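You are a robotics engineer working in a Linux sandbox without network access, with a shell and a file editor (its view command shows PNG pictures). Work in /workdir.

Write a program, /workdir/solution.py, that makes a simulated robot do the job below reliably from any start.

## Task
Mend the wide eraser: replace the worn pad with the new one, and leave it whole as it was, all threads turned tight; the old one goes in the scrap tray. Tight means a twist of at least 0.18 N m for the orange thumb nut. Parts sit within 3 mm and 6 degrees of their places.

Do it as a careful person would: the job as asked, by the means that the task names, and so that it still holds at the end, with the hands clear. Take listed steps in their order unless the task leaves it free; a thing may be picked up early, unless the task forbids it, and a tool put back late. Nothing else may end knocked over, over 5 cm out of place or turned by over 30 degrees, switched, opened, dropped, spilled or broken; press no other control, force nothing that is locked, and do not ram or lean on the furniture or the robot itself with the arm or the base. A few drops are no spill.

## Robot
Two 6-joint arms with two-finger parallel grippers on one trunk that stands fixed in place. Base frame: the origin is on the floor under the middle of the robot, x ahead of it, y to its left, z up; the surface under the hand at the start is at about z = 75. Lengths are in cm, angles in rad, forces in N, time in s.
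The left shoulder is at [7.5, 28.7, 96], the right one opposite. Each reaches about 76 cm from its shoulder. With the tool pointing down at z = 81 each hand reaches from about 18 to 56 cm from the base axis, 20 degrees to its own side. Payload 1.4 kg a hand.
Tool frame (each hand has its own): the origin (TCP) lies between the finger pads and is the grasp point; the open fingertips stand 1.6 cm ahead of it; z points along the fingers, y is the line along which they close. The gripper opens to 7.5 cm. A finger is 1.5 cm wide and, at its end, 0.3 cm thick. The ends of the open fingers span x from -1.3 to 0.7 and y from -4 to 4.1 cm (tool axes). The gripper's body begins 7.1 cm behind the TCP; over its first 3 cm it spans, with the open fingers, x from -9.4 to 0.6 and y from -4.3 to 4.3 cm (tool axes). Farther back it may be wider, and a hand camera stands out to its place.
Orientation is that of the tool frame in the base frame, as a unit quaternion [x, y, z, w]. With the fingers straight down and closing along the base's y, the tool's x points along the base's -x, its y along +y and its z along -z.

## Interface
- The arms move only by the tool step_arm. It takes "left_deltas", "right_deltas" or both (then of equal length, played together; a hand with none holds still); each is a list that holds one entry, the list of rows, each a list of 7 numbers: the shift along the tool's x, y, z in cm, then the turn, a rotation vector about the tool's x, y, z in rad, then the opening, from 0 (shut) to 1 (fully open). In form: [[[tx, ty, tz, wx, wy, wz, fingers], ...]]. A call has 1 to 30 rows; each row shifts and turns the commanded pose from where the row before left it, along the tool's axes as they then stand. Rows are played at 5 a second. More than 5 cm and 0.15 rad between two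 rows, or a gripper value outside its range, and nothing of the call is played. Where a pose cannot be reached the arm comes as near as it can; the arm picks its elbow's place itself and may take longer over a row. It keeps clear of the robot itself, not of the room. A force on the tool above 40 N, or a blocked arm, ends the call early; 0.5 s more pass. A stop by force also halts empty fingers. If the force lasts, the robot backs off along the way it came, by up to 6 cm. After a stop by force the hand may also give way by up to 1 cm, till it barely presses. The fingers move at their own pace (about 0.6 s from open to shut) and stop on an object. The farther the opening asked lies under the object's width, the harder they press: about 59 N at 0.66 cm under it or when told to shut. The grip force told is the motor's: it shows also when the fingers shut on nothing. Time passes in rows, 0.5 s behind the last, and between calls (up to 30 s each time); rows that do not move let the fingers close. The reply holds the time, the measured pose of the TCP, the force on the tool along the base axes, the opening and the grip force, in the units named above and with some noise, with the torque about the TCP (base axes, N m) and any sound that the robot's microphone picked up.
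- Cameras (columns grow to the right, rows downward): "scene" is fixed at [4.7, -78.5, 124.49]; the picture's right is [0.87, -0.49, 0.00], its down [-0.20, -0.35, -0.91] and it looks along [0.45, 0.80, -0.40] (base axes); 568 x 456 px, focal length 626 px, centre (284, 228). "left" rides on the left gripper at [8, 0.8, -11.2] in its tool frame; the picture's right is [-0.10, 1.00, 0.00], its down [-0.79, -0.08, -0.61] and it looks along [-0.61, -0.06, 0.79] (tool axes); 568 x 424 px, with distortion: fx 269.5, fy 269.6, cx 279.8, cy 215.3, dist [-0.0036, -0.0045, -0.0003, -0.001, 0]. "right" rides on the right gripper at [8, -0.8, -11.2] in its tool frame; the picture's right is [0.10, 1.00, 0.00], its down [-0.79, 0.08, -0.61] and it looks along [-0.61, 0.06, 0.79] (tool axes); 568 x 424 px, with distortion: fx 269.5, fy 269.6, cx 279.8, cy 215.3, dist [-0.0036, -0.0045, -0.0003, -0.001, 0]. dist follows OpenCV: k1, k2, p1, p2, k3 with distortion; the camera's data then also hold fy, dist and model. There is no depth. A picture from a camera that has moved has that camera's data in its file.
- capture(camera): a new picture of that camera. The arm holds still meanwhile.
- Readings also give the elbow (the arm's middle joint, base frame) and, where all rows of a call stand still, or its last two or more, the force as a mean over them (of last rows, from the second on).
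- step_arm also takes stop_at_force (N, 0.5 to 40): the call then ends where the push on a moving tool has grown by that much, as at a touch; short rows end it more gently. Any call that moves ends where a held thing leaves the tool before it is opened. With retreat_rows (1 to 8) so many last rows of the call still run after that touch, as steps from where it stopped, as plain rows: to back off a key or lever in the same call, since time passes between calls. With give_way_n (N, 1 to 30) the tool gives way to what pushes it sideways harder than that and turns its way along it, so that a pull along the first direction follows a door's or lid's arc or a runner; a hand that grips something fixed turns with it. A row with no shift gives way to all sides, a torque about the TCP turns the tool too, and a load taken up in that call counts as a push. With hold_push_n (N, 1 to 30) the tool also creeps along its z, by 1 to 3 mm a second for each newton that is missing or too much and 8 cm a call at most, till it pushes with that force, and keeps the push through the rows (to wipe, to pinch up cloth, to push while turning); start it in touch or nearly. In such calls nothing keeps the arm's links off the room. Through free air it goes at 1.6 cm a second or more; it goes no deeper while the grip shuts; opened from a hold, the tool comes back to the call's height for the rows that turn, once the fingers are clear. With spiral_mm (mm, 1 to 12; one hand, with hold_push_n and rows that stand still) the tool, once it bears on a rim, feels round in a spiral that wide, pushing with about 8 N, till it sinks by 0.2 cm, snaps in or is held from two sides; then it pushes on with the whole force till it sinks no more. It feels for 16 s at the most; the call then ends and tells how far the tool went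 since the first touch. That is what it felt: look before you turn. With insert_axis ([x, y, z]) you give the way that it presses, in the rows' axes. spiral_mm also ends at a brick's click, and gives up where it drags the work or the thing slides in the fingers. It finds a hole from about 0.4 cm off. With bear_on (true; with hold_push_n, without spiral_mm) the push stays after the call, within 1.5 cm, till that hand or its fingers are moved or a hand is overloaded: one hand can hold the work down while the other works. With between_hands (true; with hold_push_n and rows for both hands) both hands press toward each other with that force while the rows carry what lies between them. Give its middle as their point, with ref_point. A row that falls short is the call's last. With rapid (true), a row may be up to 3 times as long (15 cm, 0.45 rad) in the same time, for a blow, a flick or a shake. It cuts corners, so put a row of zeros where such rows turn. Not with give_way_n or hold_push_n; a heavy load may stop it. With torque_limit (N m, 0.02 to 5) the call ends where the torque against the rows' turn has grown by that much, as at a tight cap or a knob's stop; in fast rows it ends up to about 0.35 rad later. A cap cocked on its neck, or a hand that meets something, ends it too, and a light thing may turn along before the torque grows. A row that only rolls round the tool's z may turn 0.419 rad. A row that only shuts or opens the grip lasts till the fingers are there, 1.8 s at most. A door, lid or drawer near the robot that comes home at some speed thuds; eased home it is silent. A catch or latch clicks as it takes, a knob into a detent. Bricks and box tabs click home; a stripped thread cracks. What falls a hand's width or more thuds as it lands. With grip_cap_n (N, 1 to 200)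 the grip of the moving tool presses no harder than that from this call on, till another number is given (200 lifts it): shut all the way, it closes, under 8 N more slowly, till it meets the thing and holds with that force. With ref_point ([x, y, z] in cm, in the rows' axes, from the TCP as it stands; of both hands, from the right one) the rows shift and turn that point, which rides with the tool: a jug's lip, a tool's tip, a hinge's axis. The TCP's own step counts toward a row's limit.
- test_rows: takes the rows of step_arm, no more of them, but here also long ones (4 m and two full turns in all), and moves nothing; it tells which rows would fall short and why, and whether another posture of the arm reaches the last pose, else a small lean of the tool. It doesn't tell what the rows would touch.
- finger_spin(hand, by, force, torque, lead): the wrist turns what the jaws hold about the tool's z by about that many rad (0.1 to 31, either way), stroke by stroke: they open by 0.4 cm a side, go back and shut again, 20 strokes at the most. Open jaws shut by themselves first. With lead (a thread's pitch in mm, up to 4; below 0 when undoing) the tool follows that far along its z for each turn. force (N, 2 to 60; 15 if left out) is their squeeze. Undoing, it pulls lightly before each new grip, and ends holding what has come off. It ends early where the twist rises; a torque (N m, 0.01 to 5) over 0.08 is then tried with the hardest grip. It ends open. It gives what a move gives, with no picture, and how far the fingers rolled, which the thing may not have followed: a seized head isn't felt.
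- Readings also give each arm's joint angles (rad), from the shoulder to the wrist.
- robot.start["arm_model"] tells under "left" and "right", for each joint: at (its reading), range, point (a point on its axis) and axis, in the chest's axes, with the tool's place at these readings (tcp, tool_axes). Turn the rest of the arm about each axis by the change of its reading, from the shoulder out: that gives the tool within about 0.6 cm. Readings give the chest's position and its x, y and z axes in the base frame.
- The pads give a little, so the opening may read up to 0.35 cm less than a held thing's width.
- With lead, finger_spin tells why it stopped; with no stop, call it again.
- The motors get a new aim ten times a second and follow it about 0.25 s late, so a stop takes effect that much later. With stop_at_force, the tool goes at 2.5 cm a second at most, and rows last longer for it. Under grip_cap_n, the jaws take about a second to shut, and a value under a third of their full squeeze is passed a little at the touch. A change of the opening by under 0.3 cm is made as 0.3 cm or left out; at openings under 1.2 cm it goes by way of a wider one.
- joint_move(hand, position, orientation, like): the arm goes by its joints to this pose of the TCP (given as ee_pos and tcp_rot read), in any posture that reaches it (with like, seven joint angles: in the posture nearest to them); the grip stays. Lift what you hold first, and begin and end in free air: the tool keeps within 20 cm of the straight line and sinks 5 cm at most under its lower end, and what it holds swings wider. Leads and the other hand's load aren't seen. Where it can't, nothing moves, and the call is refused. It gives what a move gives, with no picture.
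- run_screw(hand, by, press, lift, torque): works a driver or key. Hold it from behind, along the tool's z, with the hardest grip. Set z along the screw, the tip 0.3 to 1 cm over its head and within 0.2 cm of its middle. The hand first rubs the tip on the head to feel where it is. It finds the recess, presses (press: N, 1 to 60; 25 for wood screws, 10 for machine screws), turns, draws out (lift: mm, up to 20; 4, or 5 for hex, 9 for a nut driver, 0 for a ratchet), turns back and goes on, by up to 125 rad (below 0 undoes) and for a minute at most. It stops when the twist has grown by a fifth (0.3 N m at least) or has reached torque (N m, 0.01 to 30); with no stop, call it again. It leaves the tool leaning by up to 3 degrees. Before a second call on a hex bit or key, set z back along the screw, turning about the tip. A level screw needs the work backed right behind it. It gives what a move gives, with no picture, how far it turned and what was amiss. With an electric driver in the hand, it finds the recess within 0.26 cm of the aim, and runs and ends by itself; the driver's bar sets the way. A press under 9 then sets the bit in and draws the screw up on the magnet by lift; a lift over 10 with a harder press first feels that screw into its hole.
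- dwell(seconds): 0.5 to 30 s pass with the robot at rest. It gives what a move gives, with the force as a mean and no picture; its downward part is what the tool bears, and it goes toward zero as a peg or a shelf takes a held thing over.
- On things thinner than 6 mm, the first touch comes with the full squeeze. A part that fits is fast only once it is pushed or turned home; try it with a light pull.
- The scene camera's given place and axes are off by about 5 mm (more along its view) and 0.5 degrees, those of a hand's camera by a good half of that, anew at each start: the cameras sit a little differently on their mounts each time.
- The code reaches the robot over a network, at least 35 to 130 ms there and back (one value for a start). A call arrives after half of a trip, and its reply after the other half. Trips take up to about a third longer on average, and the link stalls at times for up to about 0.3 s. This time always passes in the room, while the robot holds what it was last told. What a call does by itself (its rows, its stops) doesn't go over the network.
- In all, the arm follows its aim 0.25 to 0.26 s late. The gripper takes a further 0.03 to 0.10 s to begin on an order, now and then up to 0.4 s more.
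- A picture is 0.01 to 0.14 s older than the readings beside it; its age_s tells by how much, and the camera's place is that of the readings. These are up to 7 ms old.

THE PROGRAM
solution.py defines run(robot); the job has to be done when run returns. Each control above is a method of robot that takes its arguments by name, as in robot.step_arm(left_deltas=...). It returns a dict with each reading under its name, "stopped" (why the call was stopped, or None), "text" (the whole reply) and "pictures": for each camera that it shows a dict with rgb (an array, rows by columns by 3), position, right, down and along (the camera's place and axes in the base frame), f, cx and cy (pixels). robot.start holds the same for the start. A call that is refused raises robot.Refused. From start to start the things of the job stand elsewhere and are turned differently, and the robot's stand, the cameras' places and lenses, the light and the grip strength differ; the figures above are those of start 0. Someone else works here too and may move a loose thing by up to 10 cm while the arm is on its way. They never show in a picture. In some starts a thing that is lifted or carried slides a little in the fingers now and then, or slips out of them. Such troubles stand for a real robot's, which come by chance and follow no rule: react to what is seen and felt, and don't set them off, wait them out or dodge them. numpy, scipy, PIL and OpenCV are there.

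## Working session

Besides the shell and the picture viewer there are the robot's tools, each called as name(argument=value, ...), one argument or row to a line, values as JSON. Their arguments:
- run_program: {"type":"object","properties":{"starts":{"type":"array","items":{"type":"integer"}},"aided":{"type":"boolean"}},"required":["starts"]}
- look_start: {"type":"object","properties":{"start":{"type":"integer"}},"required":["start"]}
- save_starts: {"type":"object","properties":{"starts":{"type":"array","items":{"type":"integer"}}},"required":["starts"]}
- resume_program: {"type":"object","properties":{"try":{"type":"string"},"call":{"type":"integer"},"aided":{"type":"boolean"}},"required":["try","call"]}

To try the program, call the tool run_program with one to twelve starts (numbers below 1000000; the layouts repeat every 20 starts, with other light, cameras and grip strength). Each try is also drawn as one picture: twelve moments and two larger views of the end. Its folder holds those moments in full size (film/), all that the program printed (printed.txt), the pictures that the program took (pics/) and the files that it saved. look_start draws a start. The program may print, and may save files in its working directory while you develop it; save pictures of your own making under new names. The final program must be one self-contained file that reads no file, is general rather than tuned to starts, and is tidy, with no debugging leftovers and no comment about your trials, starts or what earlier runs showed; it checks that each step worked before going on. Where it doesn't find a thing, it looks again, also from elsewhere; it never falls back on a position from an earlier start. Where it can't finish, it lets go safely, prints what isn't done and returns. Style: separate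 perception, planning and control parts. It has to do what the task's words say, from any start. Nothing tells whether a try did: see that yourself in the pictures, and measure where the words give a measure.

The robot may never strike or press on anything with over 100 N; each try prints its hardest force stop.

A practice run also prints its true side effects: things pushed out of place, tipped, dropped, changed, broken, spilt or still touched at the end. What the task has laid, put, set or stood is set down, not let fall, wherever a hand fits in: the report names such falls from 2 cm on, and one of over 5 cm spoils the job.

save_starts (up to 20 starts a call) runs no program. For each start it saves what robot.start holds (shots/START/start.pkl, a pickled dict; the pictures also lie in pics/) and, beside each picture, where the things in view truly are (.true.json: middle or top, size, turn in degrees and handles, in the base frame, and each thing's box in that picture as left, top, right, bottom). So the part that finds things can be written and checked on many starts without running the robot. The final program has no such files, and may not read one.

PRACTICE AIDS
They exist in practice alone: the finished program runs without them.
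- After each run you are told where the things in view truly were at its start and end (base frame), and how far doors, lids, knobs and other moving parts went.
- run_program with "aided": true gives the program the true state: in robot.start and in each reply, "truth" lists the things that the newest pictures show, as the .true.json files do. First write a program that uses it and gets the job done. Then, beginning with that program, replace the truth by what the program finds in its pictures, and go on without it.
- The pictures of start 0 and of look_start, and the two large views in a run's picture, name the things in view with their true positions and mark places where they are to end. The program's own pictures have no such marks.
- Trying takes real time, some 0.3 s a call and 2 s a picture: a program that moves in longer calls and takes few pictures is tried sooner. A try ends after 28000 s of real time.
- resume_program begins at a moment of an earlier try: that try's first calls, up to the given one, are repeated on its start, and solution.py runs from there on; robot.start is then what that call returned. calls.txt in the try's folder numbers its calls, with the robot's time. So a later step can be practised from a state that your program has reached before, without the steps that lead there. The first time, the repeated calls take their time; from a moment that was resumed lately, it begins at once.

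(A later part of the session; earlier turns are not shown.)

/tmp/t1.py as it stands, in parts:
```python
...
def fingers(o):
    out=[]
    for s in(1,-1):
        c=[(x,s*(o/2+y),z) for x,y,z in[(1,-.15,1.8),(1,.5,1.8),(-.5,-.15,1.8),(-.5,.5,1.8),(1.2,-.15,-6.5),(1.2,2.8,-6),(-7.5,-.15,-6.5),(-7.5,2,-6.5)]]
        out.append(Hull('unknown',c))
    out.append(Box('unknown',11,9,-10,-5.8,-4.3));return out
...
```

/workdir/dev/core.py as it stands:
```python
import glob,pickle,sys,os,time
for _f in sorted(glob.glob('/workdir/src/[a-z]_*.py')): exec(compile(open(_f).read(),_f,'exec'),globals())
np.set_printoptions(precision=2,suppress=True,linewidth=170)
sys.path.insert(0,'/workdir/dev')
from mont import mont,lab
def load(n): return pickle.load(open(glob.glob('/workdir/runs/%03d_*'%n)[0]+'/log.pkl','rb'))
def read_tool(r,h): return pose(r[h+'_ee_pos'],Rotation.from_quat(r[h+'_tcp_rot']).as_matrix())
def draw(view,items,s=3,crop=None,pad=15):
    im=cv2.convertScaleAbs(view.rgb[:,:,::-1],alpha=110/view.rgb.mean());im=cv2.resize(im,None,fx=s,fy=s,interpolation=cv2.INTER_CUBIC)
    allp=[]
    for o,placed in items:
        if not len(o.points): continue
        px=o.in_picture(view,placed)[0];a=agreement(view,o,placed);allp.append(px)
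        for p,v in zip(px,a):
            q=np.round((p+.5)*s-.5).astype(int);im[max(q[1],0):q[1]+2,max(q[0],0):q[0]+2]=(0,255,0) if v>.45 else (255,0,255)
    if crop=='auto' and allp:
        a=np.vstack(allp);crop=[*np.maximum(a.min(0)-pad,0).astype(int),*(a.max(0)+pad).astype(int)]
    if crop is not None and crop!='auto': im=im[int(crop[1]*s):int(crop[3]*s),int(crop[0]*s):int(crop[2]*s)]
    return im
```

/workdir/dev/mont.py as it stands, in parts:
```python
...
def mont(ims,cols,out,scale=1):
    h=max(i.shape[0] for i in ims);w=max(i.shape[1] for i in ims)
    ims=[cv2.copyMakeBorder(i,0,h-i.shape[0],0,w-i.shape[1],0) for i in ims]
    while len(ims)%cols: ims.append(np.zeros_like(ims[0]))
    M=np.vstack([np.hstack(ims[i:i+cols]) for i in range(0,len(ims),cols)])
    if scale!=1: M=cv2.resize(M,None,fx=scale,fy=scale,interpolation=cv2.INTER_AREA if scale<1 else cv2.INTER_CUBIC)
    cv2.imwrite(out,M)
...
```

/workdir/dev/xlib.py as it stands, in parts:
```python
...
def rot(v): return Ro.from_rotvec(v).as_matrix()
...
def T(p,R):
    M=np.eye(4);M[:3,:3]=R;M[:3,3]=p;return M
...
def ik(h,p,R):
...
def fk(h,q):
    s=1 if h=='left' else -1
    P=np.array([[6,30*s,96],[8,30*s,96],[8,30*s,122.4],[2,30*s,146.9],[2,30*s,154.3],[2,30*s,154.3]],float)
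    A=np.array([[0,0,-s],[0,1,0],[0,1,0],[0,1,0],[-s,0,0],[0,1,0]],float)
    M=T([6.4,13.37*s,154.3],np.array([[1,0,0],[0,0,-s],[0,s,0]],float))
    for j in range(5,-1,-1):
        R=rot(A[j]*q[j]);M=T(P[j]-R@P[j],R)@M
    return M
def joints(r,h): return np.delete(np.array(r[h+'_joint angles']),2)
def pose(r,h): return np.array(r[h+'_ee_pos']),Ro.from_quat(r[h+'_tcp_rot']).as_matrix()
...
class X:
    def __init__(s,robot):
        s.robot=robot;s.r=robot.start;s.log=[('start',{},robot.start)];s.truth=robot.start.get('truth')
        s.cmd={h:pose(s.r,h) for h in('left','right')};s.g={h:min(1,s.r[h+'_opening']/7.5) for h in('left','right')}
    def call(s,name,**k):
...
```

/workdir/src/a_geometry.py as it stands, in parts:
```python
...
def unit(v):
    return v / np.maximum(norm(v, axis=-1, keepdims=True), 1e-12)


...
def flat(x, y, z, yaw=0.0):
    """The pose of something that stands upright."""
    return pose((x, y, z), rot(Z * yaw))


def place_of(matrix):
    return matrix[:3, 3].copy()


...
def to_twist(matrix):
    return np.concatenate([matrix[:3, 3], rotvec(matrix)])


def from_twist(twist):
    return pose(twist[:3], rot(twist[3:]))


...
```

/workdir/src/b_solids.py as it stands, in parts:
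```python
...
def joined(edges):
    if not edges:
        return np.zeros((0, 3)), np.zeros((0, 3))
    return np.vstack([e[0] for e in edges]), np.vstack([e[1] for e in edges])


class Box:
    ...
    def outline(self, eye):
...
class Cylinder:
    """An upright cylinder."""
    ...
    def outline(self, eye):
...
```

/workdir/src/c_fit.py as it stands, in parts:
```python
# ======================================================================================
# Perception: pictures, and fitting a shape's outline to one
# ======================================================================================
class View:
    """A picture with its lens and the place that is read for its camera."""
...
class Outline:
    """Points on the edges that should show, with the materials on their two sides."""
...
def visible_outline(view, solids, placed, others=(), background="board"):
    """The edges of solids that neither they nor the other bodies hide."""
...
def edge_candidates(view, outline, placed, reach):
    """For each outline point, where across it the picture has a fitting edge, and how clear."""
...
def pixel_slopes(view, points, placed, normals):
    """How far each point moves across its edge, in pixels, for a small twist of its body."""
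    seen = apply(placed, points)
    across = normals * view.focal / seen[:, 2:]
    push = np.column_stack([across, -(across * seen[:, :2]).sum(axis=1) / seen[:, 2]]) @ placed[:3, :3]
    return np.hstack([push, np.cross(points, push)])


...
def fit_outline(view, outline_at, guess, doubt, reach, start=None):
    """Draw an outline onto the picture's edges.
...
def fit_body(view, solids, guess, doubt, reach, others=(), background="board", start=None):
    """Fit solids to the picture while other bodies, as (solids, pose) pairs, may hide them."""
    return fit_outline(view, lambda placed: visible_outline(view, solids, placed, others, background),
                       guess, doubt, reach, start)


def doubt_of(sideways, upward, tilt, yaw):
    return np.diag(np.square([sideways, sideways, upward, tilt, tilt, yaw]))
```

View /workdir/v/a.png

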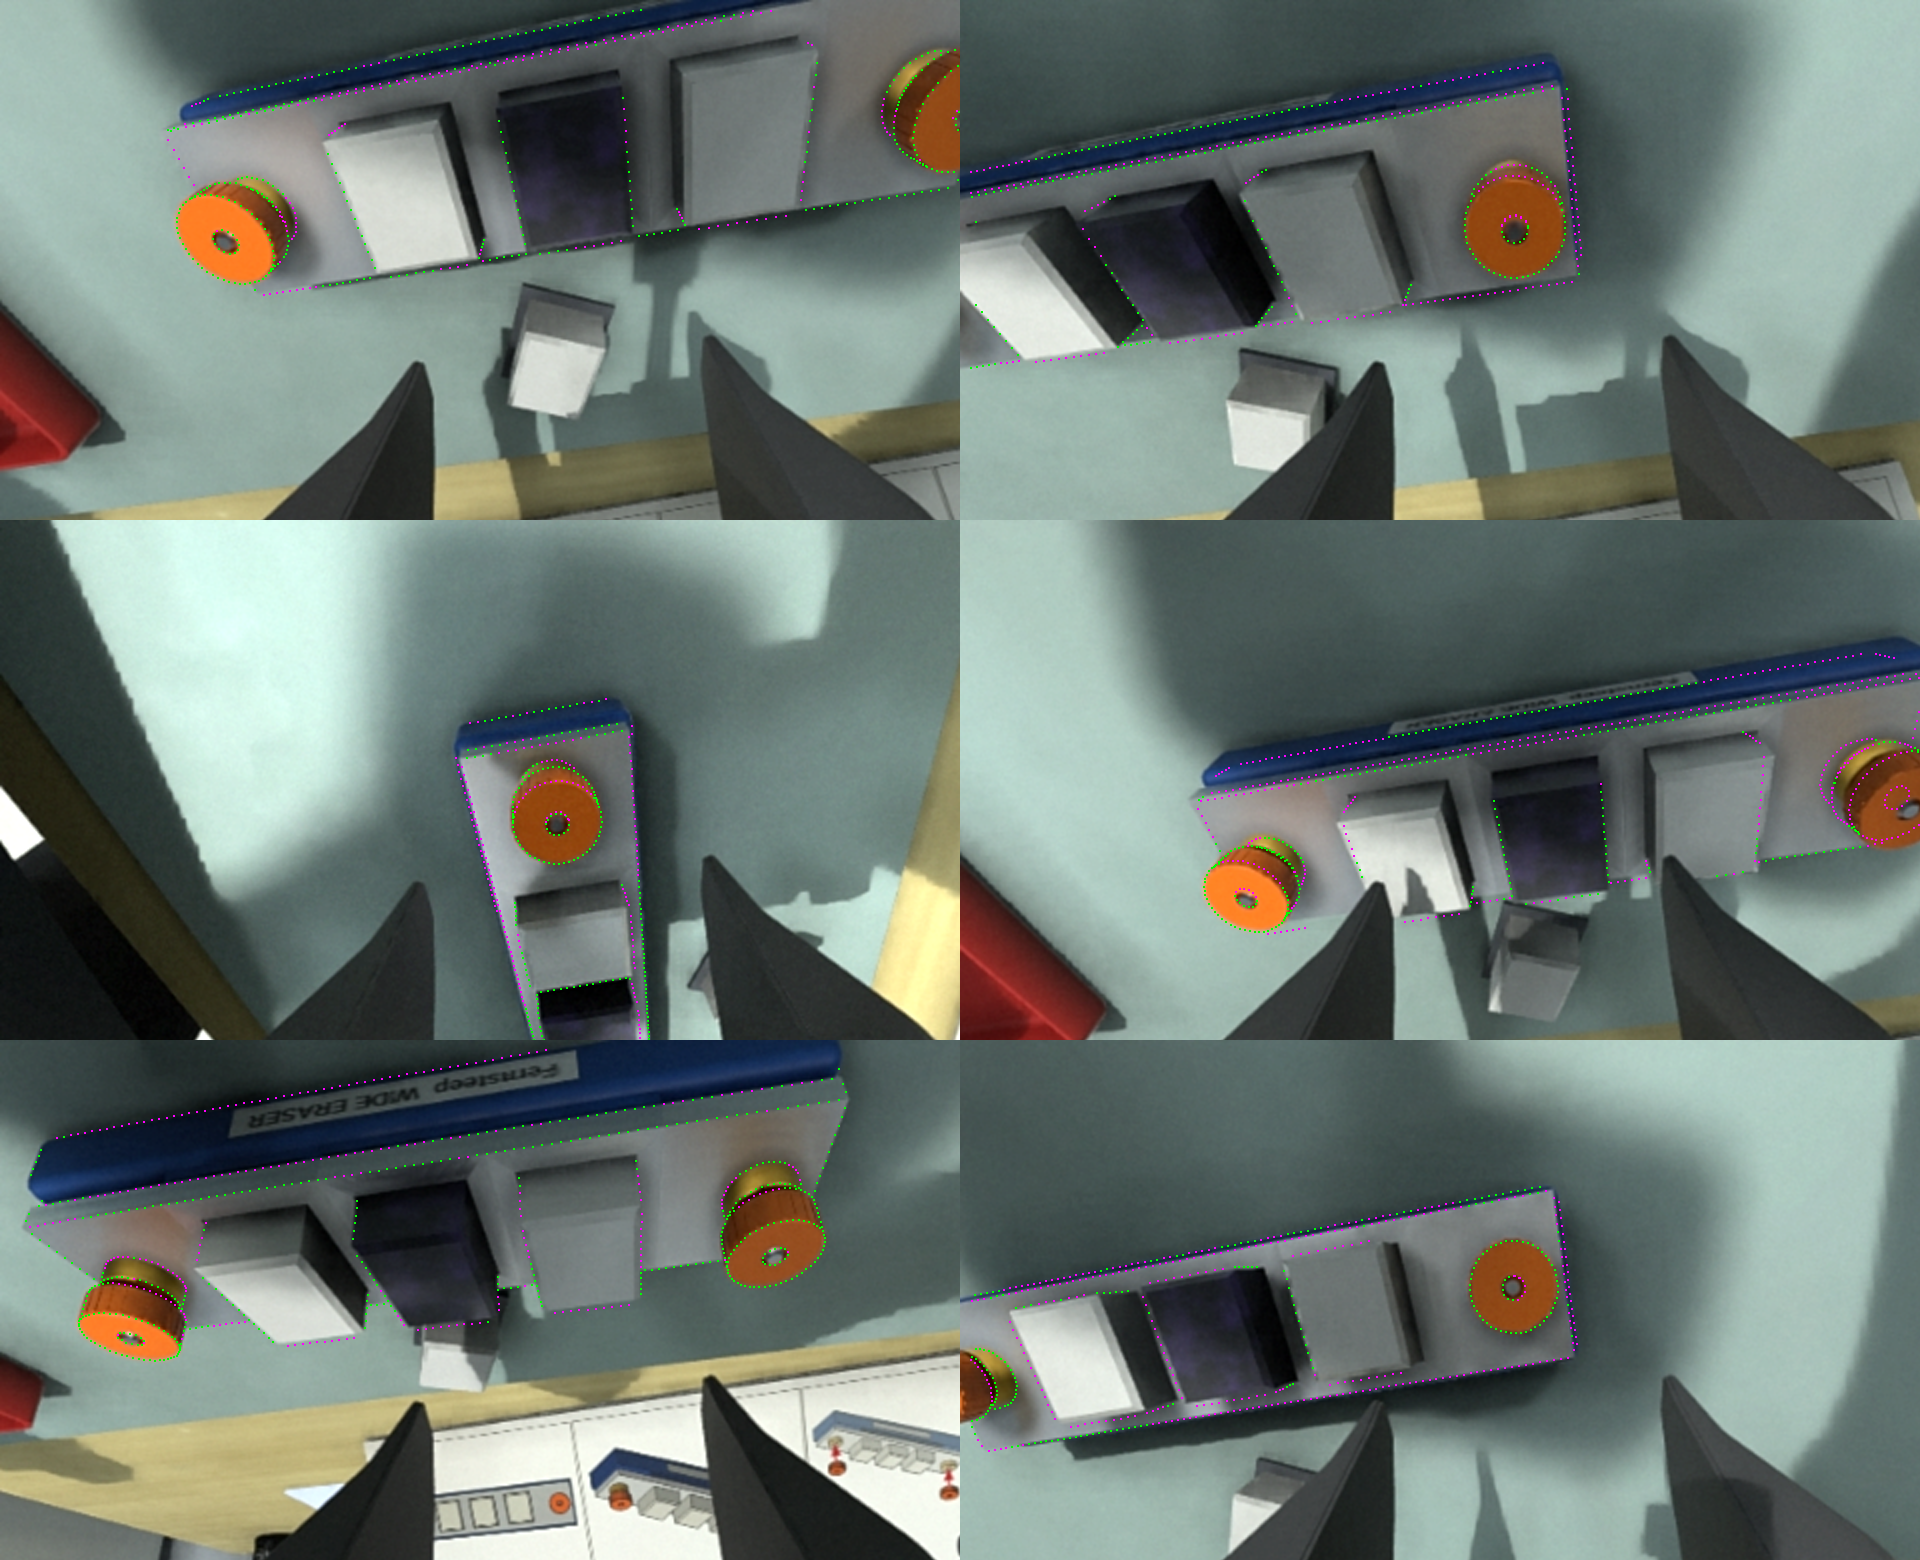

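```bash
cd /workdir; cat > dev/ba.py <<'E'
from core import *
from scipy.spatial import cKDTree
from scipy.optimize import least_squares
import xlib
def bundle(obs,model,par,free,iters=6,verbose=True,sig=0.2):
    """obs: list of [view, placed, others, doubt, key]; model(par,key)->solids"""
    par=dict(par);p0=dict(par)
    for it in range(iters):
        H=np.eye(len(free))/sig**2;g=np.array([(p0[k]-par[k])/sig**2 for k in free]);sc=[]
        for ob in obs:
            v,placed,oth,doubt,key=ob;S=model(par,key)
            f=fit_body(v,S,placed,doubt,4,oth);ob[1]=placed=f.placed;sc.append(f.score)
            o=visible_outline(v,S,placed,oth)
            if len(o.points)<10: continue
            off,cl,nr=edge_candidates(v,o,placed,4);w=1.6 if it<iters/2 else 1.0
            b=cl*np.exp(-.5*(off/w)**2);t=b.sum(1);aim=(b*off).sum(1)/np.maximum(t,1e-9);W=np.minimum(t,1)*t/(t+.15)
            A=pixel_slopes(v,o.points,placed,nr);B=[]
            eye=place_of(inv(placed))
            for k in free:
                if k in('cx','cy'): B.append(nr[:,int(k=='cy')]);continue
                q=dict(par);q[k]+=1e-4;S2=model(q,key);col=np.zeros(len(aim))
                for i,s in enumerate(S2):
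                    m=o.owners==i
                    if not m.any(): continue
                    pts=s.outline(eye)[0];d,j=cKDTree(pts).query(o.points[m])
                    col[m]=np.where(d<1e-3,((pts[j]-o.points[m])*A[m,:3]).sum(1)/1e-4,0)
                B.append(col)
            B=np.array(B).T;Haa=A.T@(A*W[:,None])+inv(doubt);Hab=A.T@(B*W[:,None]);K=np.linalg.solve(Haa,Hab)
            H+=B.T@(B*W[:,None])-Hab.T@K;g+=B.T@(W*aim)-K.T@(A.T@(W*aim))
        d=np.linalg.solve(H,g)
        for k,x in zip(free,d):
            par[k]+=x
            if k in('cx','cy'):
                for v in {id(ob[0]):ob[0] for ob in obs}.values(): v.centre[int(k=='cy')]+=x
        if verbose and (it in(0,iters-1)): print(it,'%.3f'%np.mean(sc),{k:round(float(par[k]),3) for k in free})
    return par,np.array(sc)
E
cat > /tmp/t2.py <<'E'
import sys;sys.path.insert(0,'/workdir/dev');sys.path.insert(0,'/tmp')
from ba import *
from t1 import fingers
res=pickle.load(open('/tmp/res3.pkl','rb'))[:20]
par=dict(bl=23.6,bw=6,bz=0,bh=2.2,rb=.35,fl=23.2,fw=5.3,f0=2.6,f1=3.4,pl=3.2,pw=4,ph=5.3,pr=.15,ps=4.7,wr=1.1,w1=4.2,nr=1.3,n0=4.6,hr=.34,cx=0,cy=0)
def model(p,key=None):
    S=[Box('blue',p['bl'],p['bw'],p['bz'],p['bh'],rounding=p['rb']),Box('steel',p['fl'],p['fw'],p['f0'],p['f1'])]
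    for x,m in((-p['ps'],'felt'),(0,'worn'),(p['ps'],'felt')): S.append(Box(m,p['pl'],p['pw'],2.6,p['ph'],x,rounding=p['pr']))
    for x in(-10,10): S+=[Cylinder('brass',p['wr'],p['f1'],p['w1'],x),Cylinder('orange',p['nr'],p['n0'],5.7,x),Cylinder('hole',p['hr'],5.6,5.72,x)]
    return S
views=[View(p) for p,_ in res];Q=[xlib.joints(p['state'],'left') for p,_ in res];tools=[read_tool(p['state'],'left') for p,_ in res]
mounts=[inv(t)@v.camera for t,v in zip(tools,views)]
def predict(x,i):
    q=Q[i];t=tools[i]@inv(xlib.fk('left',q))@xlib.fk('left',q+x[:6])
    return inv(t@from_twist(x[6:12])@mounts[i])@flat(35.3+x[12],10.1+x[13],75.9,np.radians(-81.3)+x[14])
placed=[r[1] for r in res];good=[i for i in range(20) if i not in(4,8,9,10,11,17)]
def fitkin(good):
    sg=np.r_[[.08]*6,[.25]*3,[.005]*3,.05,.05,.004]
    f=lambda x:np.concatenate([to_twist(inv(predict(x,i))@placed[i])/np.r_[[.1]*3,[.006]*3] for i in good]+[x/sg])
    x=least_squares(f,np.zeros(15),loss='soft_l1').x;print(np.degrees(x[:6]),x[6:9],np.degrees(x[9:12]),x[12:]);return x
x=fitkin(good)
obs=[]
for i,v in enumerate(views):
    oth=[(fingers(7.5),inv(mounts[i]))];f=fit_body(v,model(par),predict(x,i),doubt_of(.4,.4,.02,.02),8,oth)
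    obs.append([v,f.placed,oth,doubt_of(1,1,.1,.1),None])
par,sc=bundle(obs,model,par,list(par),8,sig=.5)
placed=[o[1] for o in obs];x=fitkin(range(20))
for i in range(20):
    d=to_twist(inv(predict(x,i))@placed[i]);print(i,'%.2f'%sc[i],d[:3],np.degrees(d[3:]))
mont([draw(obs[i][0],[(visible_outline(obs[i][0],model(par),obs[i][1],obs[i][2]),obs[i][1])],2,(0,0,480,260)) for i in(4,9,10,13)],2,'v/a.png')
E
python3 /tmp/t2.py
```

```text
[ 1.34 -0.53  0.97 -4.4   1.75 -2.73] [-0.23 -0.04 -0.51] [-0.07  0.18  0.01] [ 1.06 -0.02 -0.  ]
0 0.533 {'bl': 23.447, 'bw': 5.89, 'bz': 0.154, 'bh': 2.455, 'rb': 0.181, 'fl': 23.187, 'fw': 5.314, 'f0': 2.602, 'f1': 3.435, 'pl': 3.211, 'pw': 3.852, 'ph': 5.256, 'pr': 0.058, 'ps': 4.694, 'wr': 1.056, 'w1': 4.228, 'nr': 1.292, 'n0': 4.591, 'hr': 0.29, 'cx': -0.11, 'cy': 0.078}
7 0.488 {'bl': 23.325, 'bw': 5.629, 'bz': 0.305, 'bh': 3.256, 'rb': -0.41, 'fl': 23.2, 'fw': 5.3, 'f0': 2.6, 'f1': 3.437, 'pl': 3.137, 'pw': 3.649, 'ph': 5.175, 'pr': -0.118, 'ps': 4.698, 'wr': 1.064, 'w1': 4.252, 'nr': 1.301, 'n0': 4.626, 'hr': 0.286, 'cx': -0.048, 'cy': -0.077}
[ 1.19 -0.27  0.43 -3.86  1.58 -2.93] [-0.24 -0.03 -0.36] [ 0.29 -0.33  0.01] [ 1.13 -0.02 -0.01]
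0 0.47 [ 0.12 -0.08  0.05] [-0.85 -0.12 -0.02]
1 0.53 [ 0.08 -0.01  0.03] [-0.53 -0.23 -0.01]
2 0.52 [-0.03 -0.04 -0.  ] [-0.72  0.09  0.15]
3 0.54 [-0.04 -0.08 -0.01] [-0.67  0.1   0.14]
4 0.48 [-0.06  0.09  0.02] [1.48 0.76 0.07]
5 0.41 [-0.03 -0.06  0.  ] [-0.35  0.03 -0.27]
6 0.32 [-0.05 -0.04 -0.05] [-0.3   0.1  -0.25]
7 0.44 [-0.03  0.06  0.06] [-0.69 -0.19 -0.26]
8 0.31 [ 0.11  0.   -0.13] [-0.64 -0.45 -0.16]
9 0.62 [-0.   -0.01 -0.03] [-0.57 -0.23  0.1 ]
10 0.60 [ 0.18 -0.19  0.02] [-0.96 -0.7  -0.39]
11 0.36 [-0.01  0.12  0.34] [ 0.5   0.86 -0.56]
12 0.58 [-0.   -0.05 -0.05] [-0.96  0.11  0.22]
13 0.67 [-0.04  0.04 -0.16] [0.32 0.02 0.2 ]
14 0.64 [-0.08  0.03 -0.22] [ 0.57 -0.05  0.09]
15 0.33 [-0.04  0.01  0.23] [-0.16  0.44  0.07]
16 0.46 [ 0.02  0.22 -0.03] [ 2.32  0.06 -0.03]
17 0.41 [ 0.24  0.15 -0.03] [0.48 1.13 0.21]
18 0.51 [0.1  0.07 0.36] [ 0.66  0.11 -0.51]
19 0.55 [-0.02  0.19 -0.03] [ 1.31 -0.01  0.13]
```

View /workdir/v/a.png

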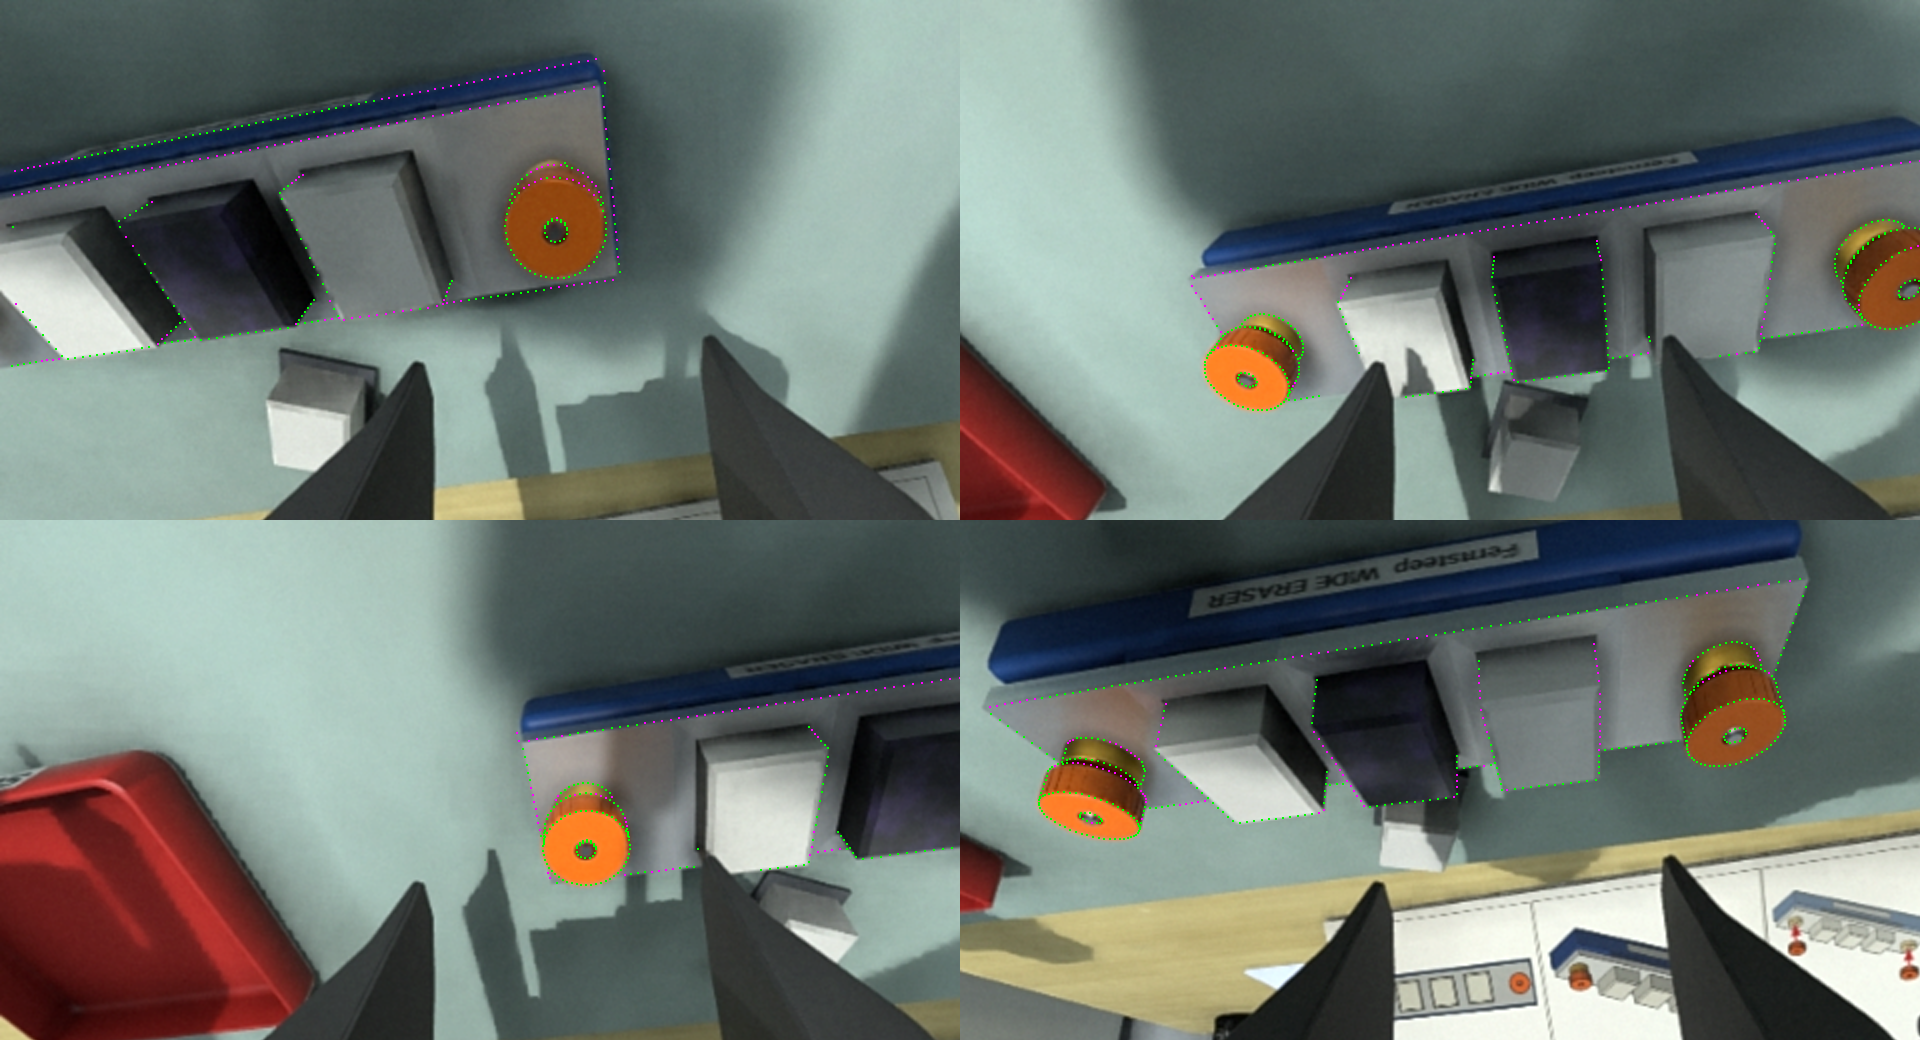

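```bash
cd /workdir; python3 - <<'E'
s=open('/tmp/t2.py').read()
s=s.replace("    for x,m in((-p","    S.append(Box('unknown',9.4,6.06,0,1.7))\n    for x,m in((-p")
s=s.replace("list(par),8,sig=.5","['bz','fl','fw','f0','f1','pl','pw','ph','ps','wr','w1','nr','n0','hr','cx','cy'],8,sig=.5").replace("rb=.35","rb=.3").replace("pr=.15","pr=.1").replace("pw=4,","pw=3.9,")
s=s.replace("for i in(4,9,10,13)],2,","for i in(4,9,6,13)],2,").replace("2,(0,0,480,260))","3,(100,30,420,230))")
open('/tmp/t2.py','w').write(s)
E
python3 /tmp/t2.py
```

```text
[ 1.34 -0.53  0.97 -4.4   1.75 -2.73] [-0.23 -0.04 -0.51] [-0.07  0.18  0.01] [ 1.06 -0.02 -0.  ]
0 0.556 {'bz': 0.153, 'fl': 23.214, 'fw': 5.322, 'f0': 2.589, 'f1': 3.425, 'pl': 3.222, 'pw': 3.855, 'ph': 5.23, 'ps': 4.693, 'wr': 1.056, 'w1': 4.225, 'nr': 1.294, 'n0': 4.59, 'hr': 0.291, 'cx': -0.151, 'cy': -0.145}
7 0.628 {'bz': 0.17, 'fl': 23.202, 'fw': 5.325, 'f0': 2.581, 'f1': 3.442, 'pl': 3.24, 'pw': 3.83, 'ph': 5.202, 'ps': 4.693, 'wr': 1.054, 'w1': 4.234, 'nr': 1.294, 'n0': 4.619, 'hr': 0.286, 'cx': -0.13, 'cy': -0.193}
[ 1.23 -0.29  0.54 -4.1   1.78 -2.87] [-0.22 -0.04 -0.4 ] [ 0.19 -0.15  0.01] [ 1.18 -0.02 -0.01]
0 0.65 [0.09 0.05 0.05] [0.37 0.04 0.07]
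1 0.67 [0.07 0.   0.05] [-0.19 -0.    0.05]
2 0.67 [-0.04  0.04 -0.07] [-0.25 -0.02  0.02]
3 0.66 [-0.04 -0.01 -0.06] [-0.27  0.03  0.02]
4 0.58 [ 0.02  0.01 -0.04] [-0.15  0.06  0.02]
5 0.69 [-0.08 -0.06  0.04] [-0.54  0.04 -0.18]
6 0.73 [-0.09 -0.02 -0.02] [-0.24  0.12 -0.21]
7 0.60 [0.02 0.05 0.03] [-0.84 -0.69 -0.05]
8 0.52 [ 0.02  0.07 -0.04] [ 0.01 -0.35 -0.17]
9 0.68 [-0.02  0.04 -0.  ] [ 0.09 -0.07  0.11]
10 0.66 [ 0.16 -0.11  0.01] [-0.22 -0.24 -0.13]
11 0.56 [0.09 0.01 0.2 ] [-0.01 -0.12 -0.29]
12 0.64 [0.05 0.   0.02] [-0.16  0.01  0.18]
13 0.67 [-0.06  0.03 -0.13] [ 0.31 -0.13  0.05]
14 0.64 [-0.09 -0.04 -0.17] [-0.14 -0.09  0.07]
15 0.60 [-0.08 -0.05  0.17] [-1.    0.42  0.04]
16 0.66 [-0.01  0.02 -0.01] [ 0.17 -0.07 -0.08]
17 0.45 [ 0.22  0.11 -0.03] [0.04 0.8  0.08]
18 0.61 [ 0.14 -0.    0.27] [ 0.1  -0.02 -0.36]
19 0.65 [-0.05  0.07 -0.08] [-0.08  0.06  0.13]
```

View /workdir/v/a.png

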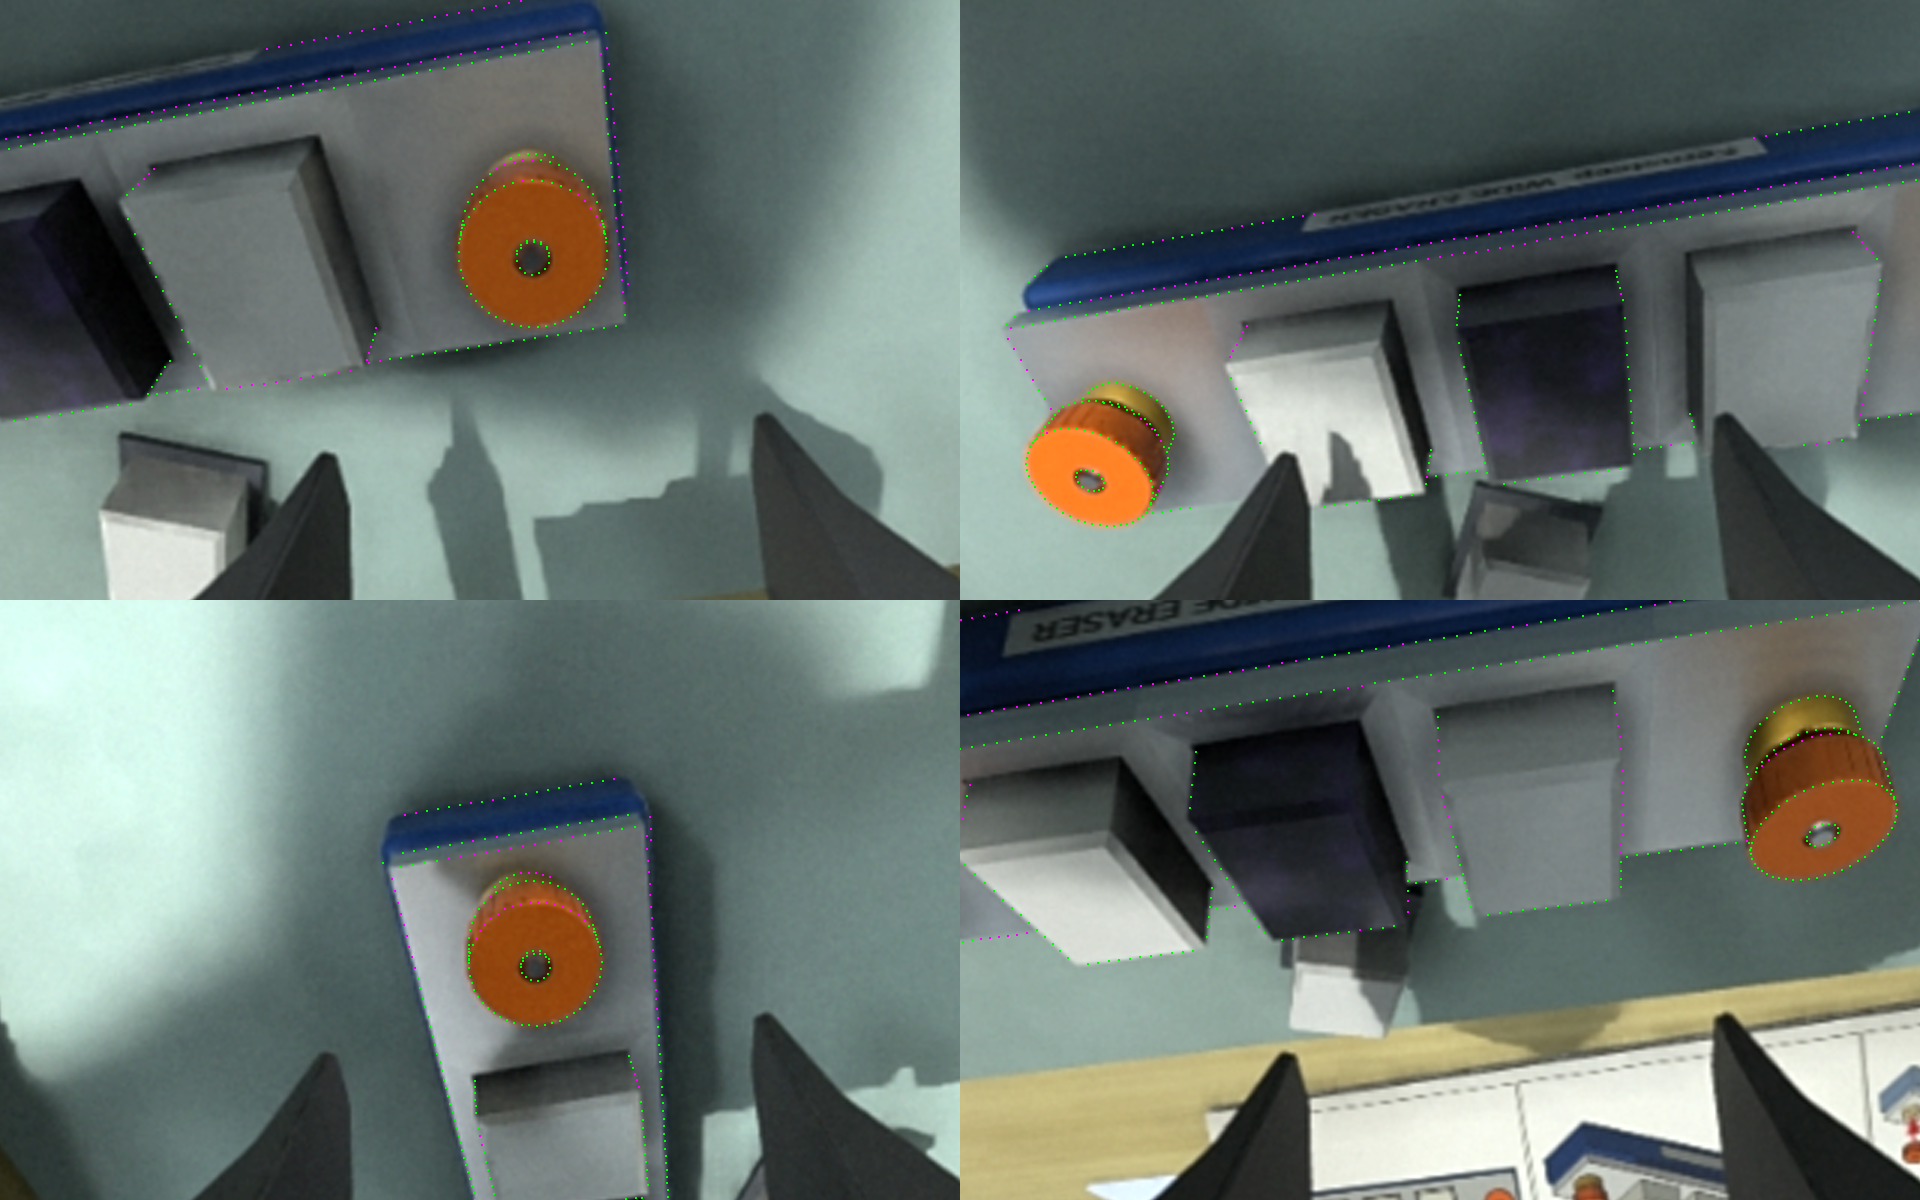

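```bash
cd /workdir; cat > /tmp/t3.py <<'E'
import sys;sys.path.insert(0,'/workdir/dev');sys.path.insert(0,'/tmp')
from ba import *
obs=[]
for s in range(20):
    d=pickle.load(open(f'shots/{s}/start.pkl','rb'))
    for h in('left','right'):
        v=View(d['pictures'][h]);obs.append([v,inv(v.camera)@read_tool(d,h),d[h+'_opening'],h,s])
L=load(3)
ex=[r['pictures']['left'] for n,k,r in L if n=='capture' and k['camera']=='left'][-6:-1]
def curve(p):
    return np.array([(.8,p[0],-5.0),(.75,p[1],-3),(.72,p[2],-.9),(.72,p[3],.4),(.72,p[4],p[5]),(.72,0,p[5]),(p[6],0,p[5]),(p[7],0,.4),(p[8],0,-1.5),(p[9],0,-3.2)])
p=np.array([2.25,1.5,.65,.45,.25,1.6,-.2,-1.2,-3,-4.8])
CNT=[8,8,6,5,2,4,6,8,8]
def outl(p,o):
    c=curve(p);E=[]
    for s in(1,-1):
        k=(c+[0,o/2,0])*[1,s,1]
        for a,b,n in zip(k,k[1:],CNT):
            t=(np.arange(n)+1)/(n+1);E.append((a+np.outer(t,b-a),np.tile(unit(b-a),(n,1))))
    P,Tn=joined(E);f=MATERIALS.index('finger')
    return Outline(P,Tn,np.full((len(P),2),f),np.zeros(len(P),int))
def doubt(nom):
    c=place_of(inv(nom));A=np.eye(6);A[:3,3:]=np.cross(np.eye(3),c).T*-1
    return A@doubt_of(.25,.25,.005,.005)@A.T
pl=[o[1] for o in obs]
for it in range(12):
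    H=np.eye(len(p))/1.;g=np.zeros(len(p));sc=[]
    for i,(v,nom,o,h,s) in enumerate(obs):
        O=outl(p,o);D=doubt(nom)
        best=max((fit_outline(v,lambda _:O,nom,D,r,st) for r,st in((16,nom),(5,pl[i]))),key=lambda f:f.score);pl[i]=placed=best.placed;sc.append(best.score)
        off,cl,nr=edge_candidates(v,O,placed,8);w=4 if it<3 else 2 if it<6 else 1
        b=cl*np.exp(-.5*(off/w)**2);t=b.sum(1);aim=(b*off).sum(1)/np.maximum(t,1e-9);W=np.minimum(t,1)*t/(t+.15)
        A=pixel_slopes(v,O.points,placed,nr)
        B=np.array([((outl(p+1e-3*e,o).points-O.points)*A[:,:3]).sum(1)/1e-3 for e in np.eye(len(p))]).T
        Haa=A.T@(A*W[:,None])+inv(D);Hab=A.T@(B*W[:,None]);K=np.linalg.solve(Haa,Hab)
        H+=B.T@(B*W[:,None])-Hab.T@K;g+=B.T@(W*aim)-K.T@(A.T@(W*aim)-inv(D)@to_twist(inv(nom)@placed))
    p=p+np.linalg.solve(H,g)
print(p,np.array(sc))
d=np.array([to_twist(inv(o[1])@q) for o,q in zip(obs,pl)]);d[:,3:]*=57.3
print(d[::2].mean(0),d[1::2].mean(0),d.std(0),np.abs(d).max(0))
for pic in ex:
    v=View(pic);nom=inv(v.camera)@read_tool(pic['state'],'left');O=outl(p,pic['state']['left_opening']);f=fit_outline(v,lambda _:O,nom,doubt(nom),16);print(f.score,to_twist(inv(nom)@f.placed))
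print(to_twist(inv(obs[26][1])@pl[26]))
mont([draw(obs[i][0],[(outl(p,obs[i][2]),pl[i])],3,(130,150,440,300)) for i in(26,27,10,int(np.argmin(sc)))],2,'v/a.png')
for o in obs[:2]: print(inv(o[1]))
E
python3 /tmp/t3.py
```

```text
[ 2.29  1.51  0.69  0.49  0.26  1.58 -0.37 -1.48 -2.72 -3.8 ] [0.91 0.87 0.94 0.85 0.95 0.94 0.9  0.94 0.91 0.93 0.96 0.89 0.95 0.91 0.96 0.91 0.92 0.92 0.92 0.91 0.8  0.92 0.96 0.89 0.87 0.92 0.93 0.86 0.93 0.96 0.88
 0.81 0.91 0.95 0.81 0.85 0.8  0.81 0.88 0.95]
[-0.14 -0.1  -0.05  0.05 -0.06 -0.03] [-0.03 -0.02 -0.2  -0.03 -0.04  0.05] [0.28 0.19 0.26 0.12 0.08 0.1 ] [0.67 0.42 0.72 0.29 0.22 0.2 ]
0.9568294448090665 [ 0.2   0.05 -0.07  0.    0.   -0.  ]
0.920864411483471 [ 0.19  0.06 -0.07  0.   -0.   -0.  ]
0.8819043767503353 [ 0.23  0.06 -0.09  0.    0.   -0.  ]
0.8312771915797672 [ 0.27  0.07 -0.16  0.   -0.    0.  ]
0.8421909245849112 [ 0.21  0.07 -0.06  0.   -0.   -0.  ]
[ 0.22  0.06 -0.01  0.    0.   -0.  ]
[[ -0.1   -0.78  -0.61   8.  ]
 [  1.    -0.08  -0.06   0.69]
 [ -0.    -0.62   0.79 -11.12]
 [  0.     0.     0.     1.  ]]
[[  0.1   -0.78  -0.61   7.97]
 [  1.     0.08   0.06  -0.88]
 [ -0.    -0.62   0.79 -11.04]
 [  0.     0.     0.     1.  ]]
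```

View /workdir/v/a.png

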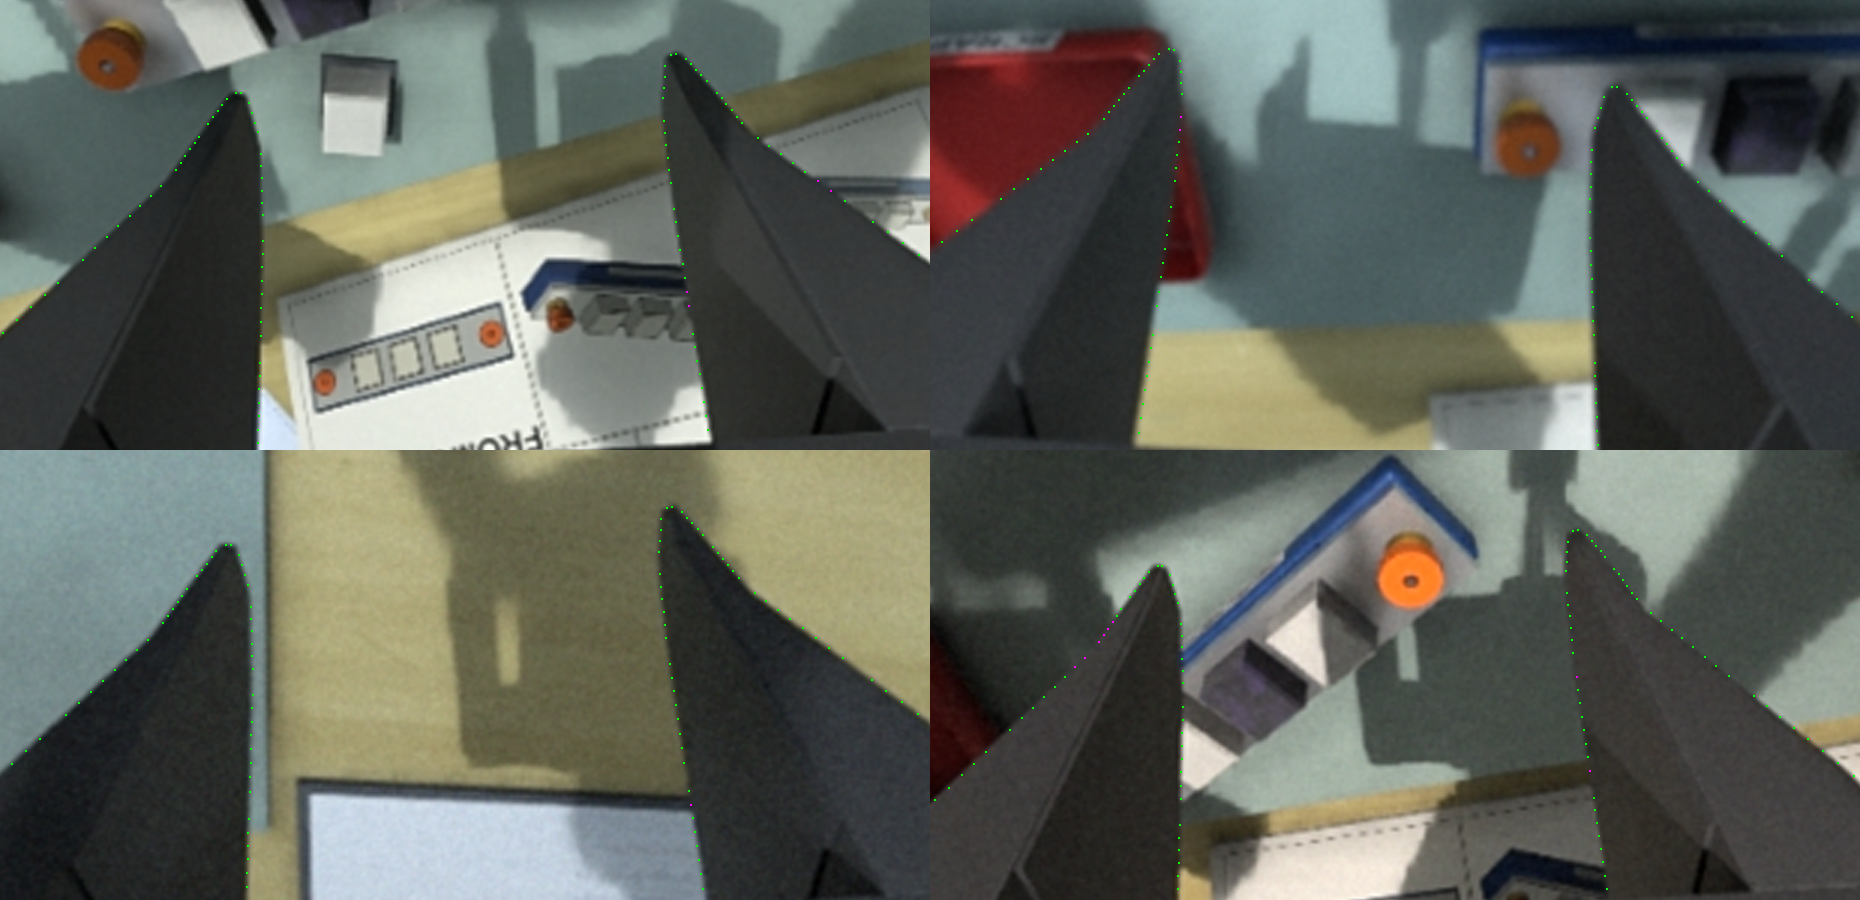

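```bash
cd /workdir; cat > /tmp/t4.py <<'E'
import sys;sys.path.insert(0,'/workdir/dev')
from xlib import *
for run,h in(('003_start13','left'),):
  L=pickle.load(open(f'runs/{run}/log.pkl','rb'))
  p,R=pose(L[0][2],h);q0=ik(h,p,R)
  np.set_printoptions(precision=1)
  for n,k,r in L:
    if n!='step_arm' or h+'_deltas' not in k: continue
    for row in k[h+'_deltas'][0]:
        qp=ik(h,p,R);p=p+R@row[:3];R=R@rot(row[3:6])
    q=ik(h,p,R);pm,Rm=pose(r,h);qm=ik(h,pm,Rm)
    print('last step',(q-qp)*1000,' err mrad',(qm-q)*1000,' mm',(pm-p)*10)
E
python3 /tmp/t4.py
```

```text
last step [  1.9  87.7 -71.  -20.2  -0.7  28.4]  err mrad [ 3.  -8.8 12.6  2.4 -1.4 -1.9]  mm [-3.8  0.4  0.6]
last step [   0.    28.7   75.6 -104.3    0.     0. ]  err mrad [ 2.9 -1.5 -1.1 -1.8  0.3 -2. ]  mm [ 0.3 -1.3  0.7]
last step [-51.8 -69.5  98.5 -28.9   0.  -51.8]  err mrad [  3.8   9.7 -13.5   7.1   3.    4.9]  mm [ 1.7 -1.4  0.1]
last step [  0.   26.2  30.2 -56.4   0.    0. ]  err mrad [ 2.8 -4.2 -7.   5.6  2.1  3.8]  mm [ 1.4 -1.1  2.6]
last step [-17.   42.5 -73.9  31.4   0.  -17. ]  err mrad [-0.8 -1.9  4.7 -5.9  3.2  0.3]  mm [ 0.2  0.7 -0.6]
last step [  14.1  -12.9   18.7   -5.9    0.  -105.9]  err mrad [-2.4  2.2  1.9 -1.8 -1.7  5. ]  mm [-0.5  0.5 -1.1]
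last step [ 16.8 -24.6  33.7  -9.    0.  -75.7]  err mrad [ 4.6  5.2  0.1 -1.  -1.  15.3]  mm [-1.6 -1.4 -1.5]
last step [  -0.4  -15.8   19.7   -3.9    0.  -104.7]  err mrad [ 2.6  9.1 -8.4  4.8 -1.2 11.7]  mm [ 0.  -1.1 -0.7]
last step [ 17.   46.9 -77.8  31.    0.  121.3]  err mrad [ 0.1 -6.5 11.4 -2.8 -1.9 -4.9]  mm [-1.9  1.3 -0.3]
last step [-10.3  -9.2  17.6  -8.4   0.  101.9]  err mrad [ 3.2  5.7 -5.7  2.1 -3.9 -1.7]  mm [-0.3 -1.8 -0.6]
last step [  37.8   78.3 -136.8   58.4    0.    37.8]  err mrad [-8.2 -6.4  3.5  4.4 -4.2 -9.1]  mm [0.9 3.3 2.1]
last step [   9.1  -12.    21.5   -9.6    0.  -103. ]  err mrad [ 0.1  2.7  4.7 -1.6 -2.7  3.5]  mm [-1.3  0.6 -2.2]
last step [ -2.3 -19.8  33.9 -14.1   0.  111.9]  err mrad [ 3.6  8.7 -3.7  0.5 -1.4 -6.2]  mm [-1.3 -1.1 -2.6]
last step [ -25.1  -93.1  122.1 -106.    21.4 -130.1]  err mrad [  6.   14.5 -18.    9.2  -5.9   7.9]  mm [ 1.1 -4.5 -0.1]
last step [ -32.3 -107.7  144.1  -90.9   13.7  -45.8]  err mrad [  9.8  11.1 -26.4  21.   -2.1   9.3]  mm [ 2.2 -5.1  3. ]
last step [ -18.3  130.  -177.6  155.5  -30.1  -29.6]  err mrad [ 2.1 -7.7  8.1  0.5  4.1  3. ]  mm [-1.7  0.2  1.4]
last step [ 73.5 -49.7   9.2 -25.5  45.3  75. ]  err mrad [ -7.    6.3   0.9   0.6 -10.  -15.9]  mm [-0.1  1.6 -2. ]
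last step [ -28.8  110.9 -135.1   24.1    0.   -28.8]  err mrad [ 2.1 -6.3  7.9  3.7 -7.2  1.1]  mm [-3.1 -1.   1.2]
last step [   6.9   10.5  -19.5    9.1    0.  -107.4]  err mrad [-1.1  0.1  0.5 -0.8 -2.   5.3]  mm [-0.  -0.1 -0.2]
last step [-43.9 -92.7 117.2 -24.6   0.   63.2]  err mrad [ 5.7  2.1 -5.3  1.3  0.5 -6.3]  mm [ 0.8 -1.6  0.5]
last step [0. 0. 0. 0. 0. 0.]  err mrad [ 4.4  0.3 -2.5  2.2  0.  -5.6]  mm [-0.1 -1.1  0.5]
last step [0. 0. 0. 0. 0. 0.]  err mrad [ 4.5 -0.1 -2.   2.1  0.  -3.5]  mm [-0.2 -1.2  0.5]
last step [0. 0. 0. 0. 0. 0.]  err mrad [ 3.9 -0.  -2.5  2.5  0.  -2.1]  mm [-0.1 -1.1  0.6]
last step [0. 0. 0. 0. 0. 0.]  err mrad [ 3.9  0.1 -2.3  2.2  0.  -2.1]  mm [-0.1 -1.1  0.5]
last step [0. 0. 0. 0. 0. 0.]  err mrad [ 3.9  0.1 -2.3  2.2  0.  -2.1]  mm [-0.1 -1.1  0.5]
last step [0. 0. 0. 0. 0. 0.]  err mrad [ 3.9  0.1 -2.3  2.2  0.  -2.1]  mm [-0.1 -1.1  0.5]
```

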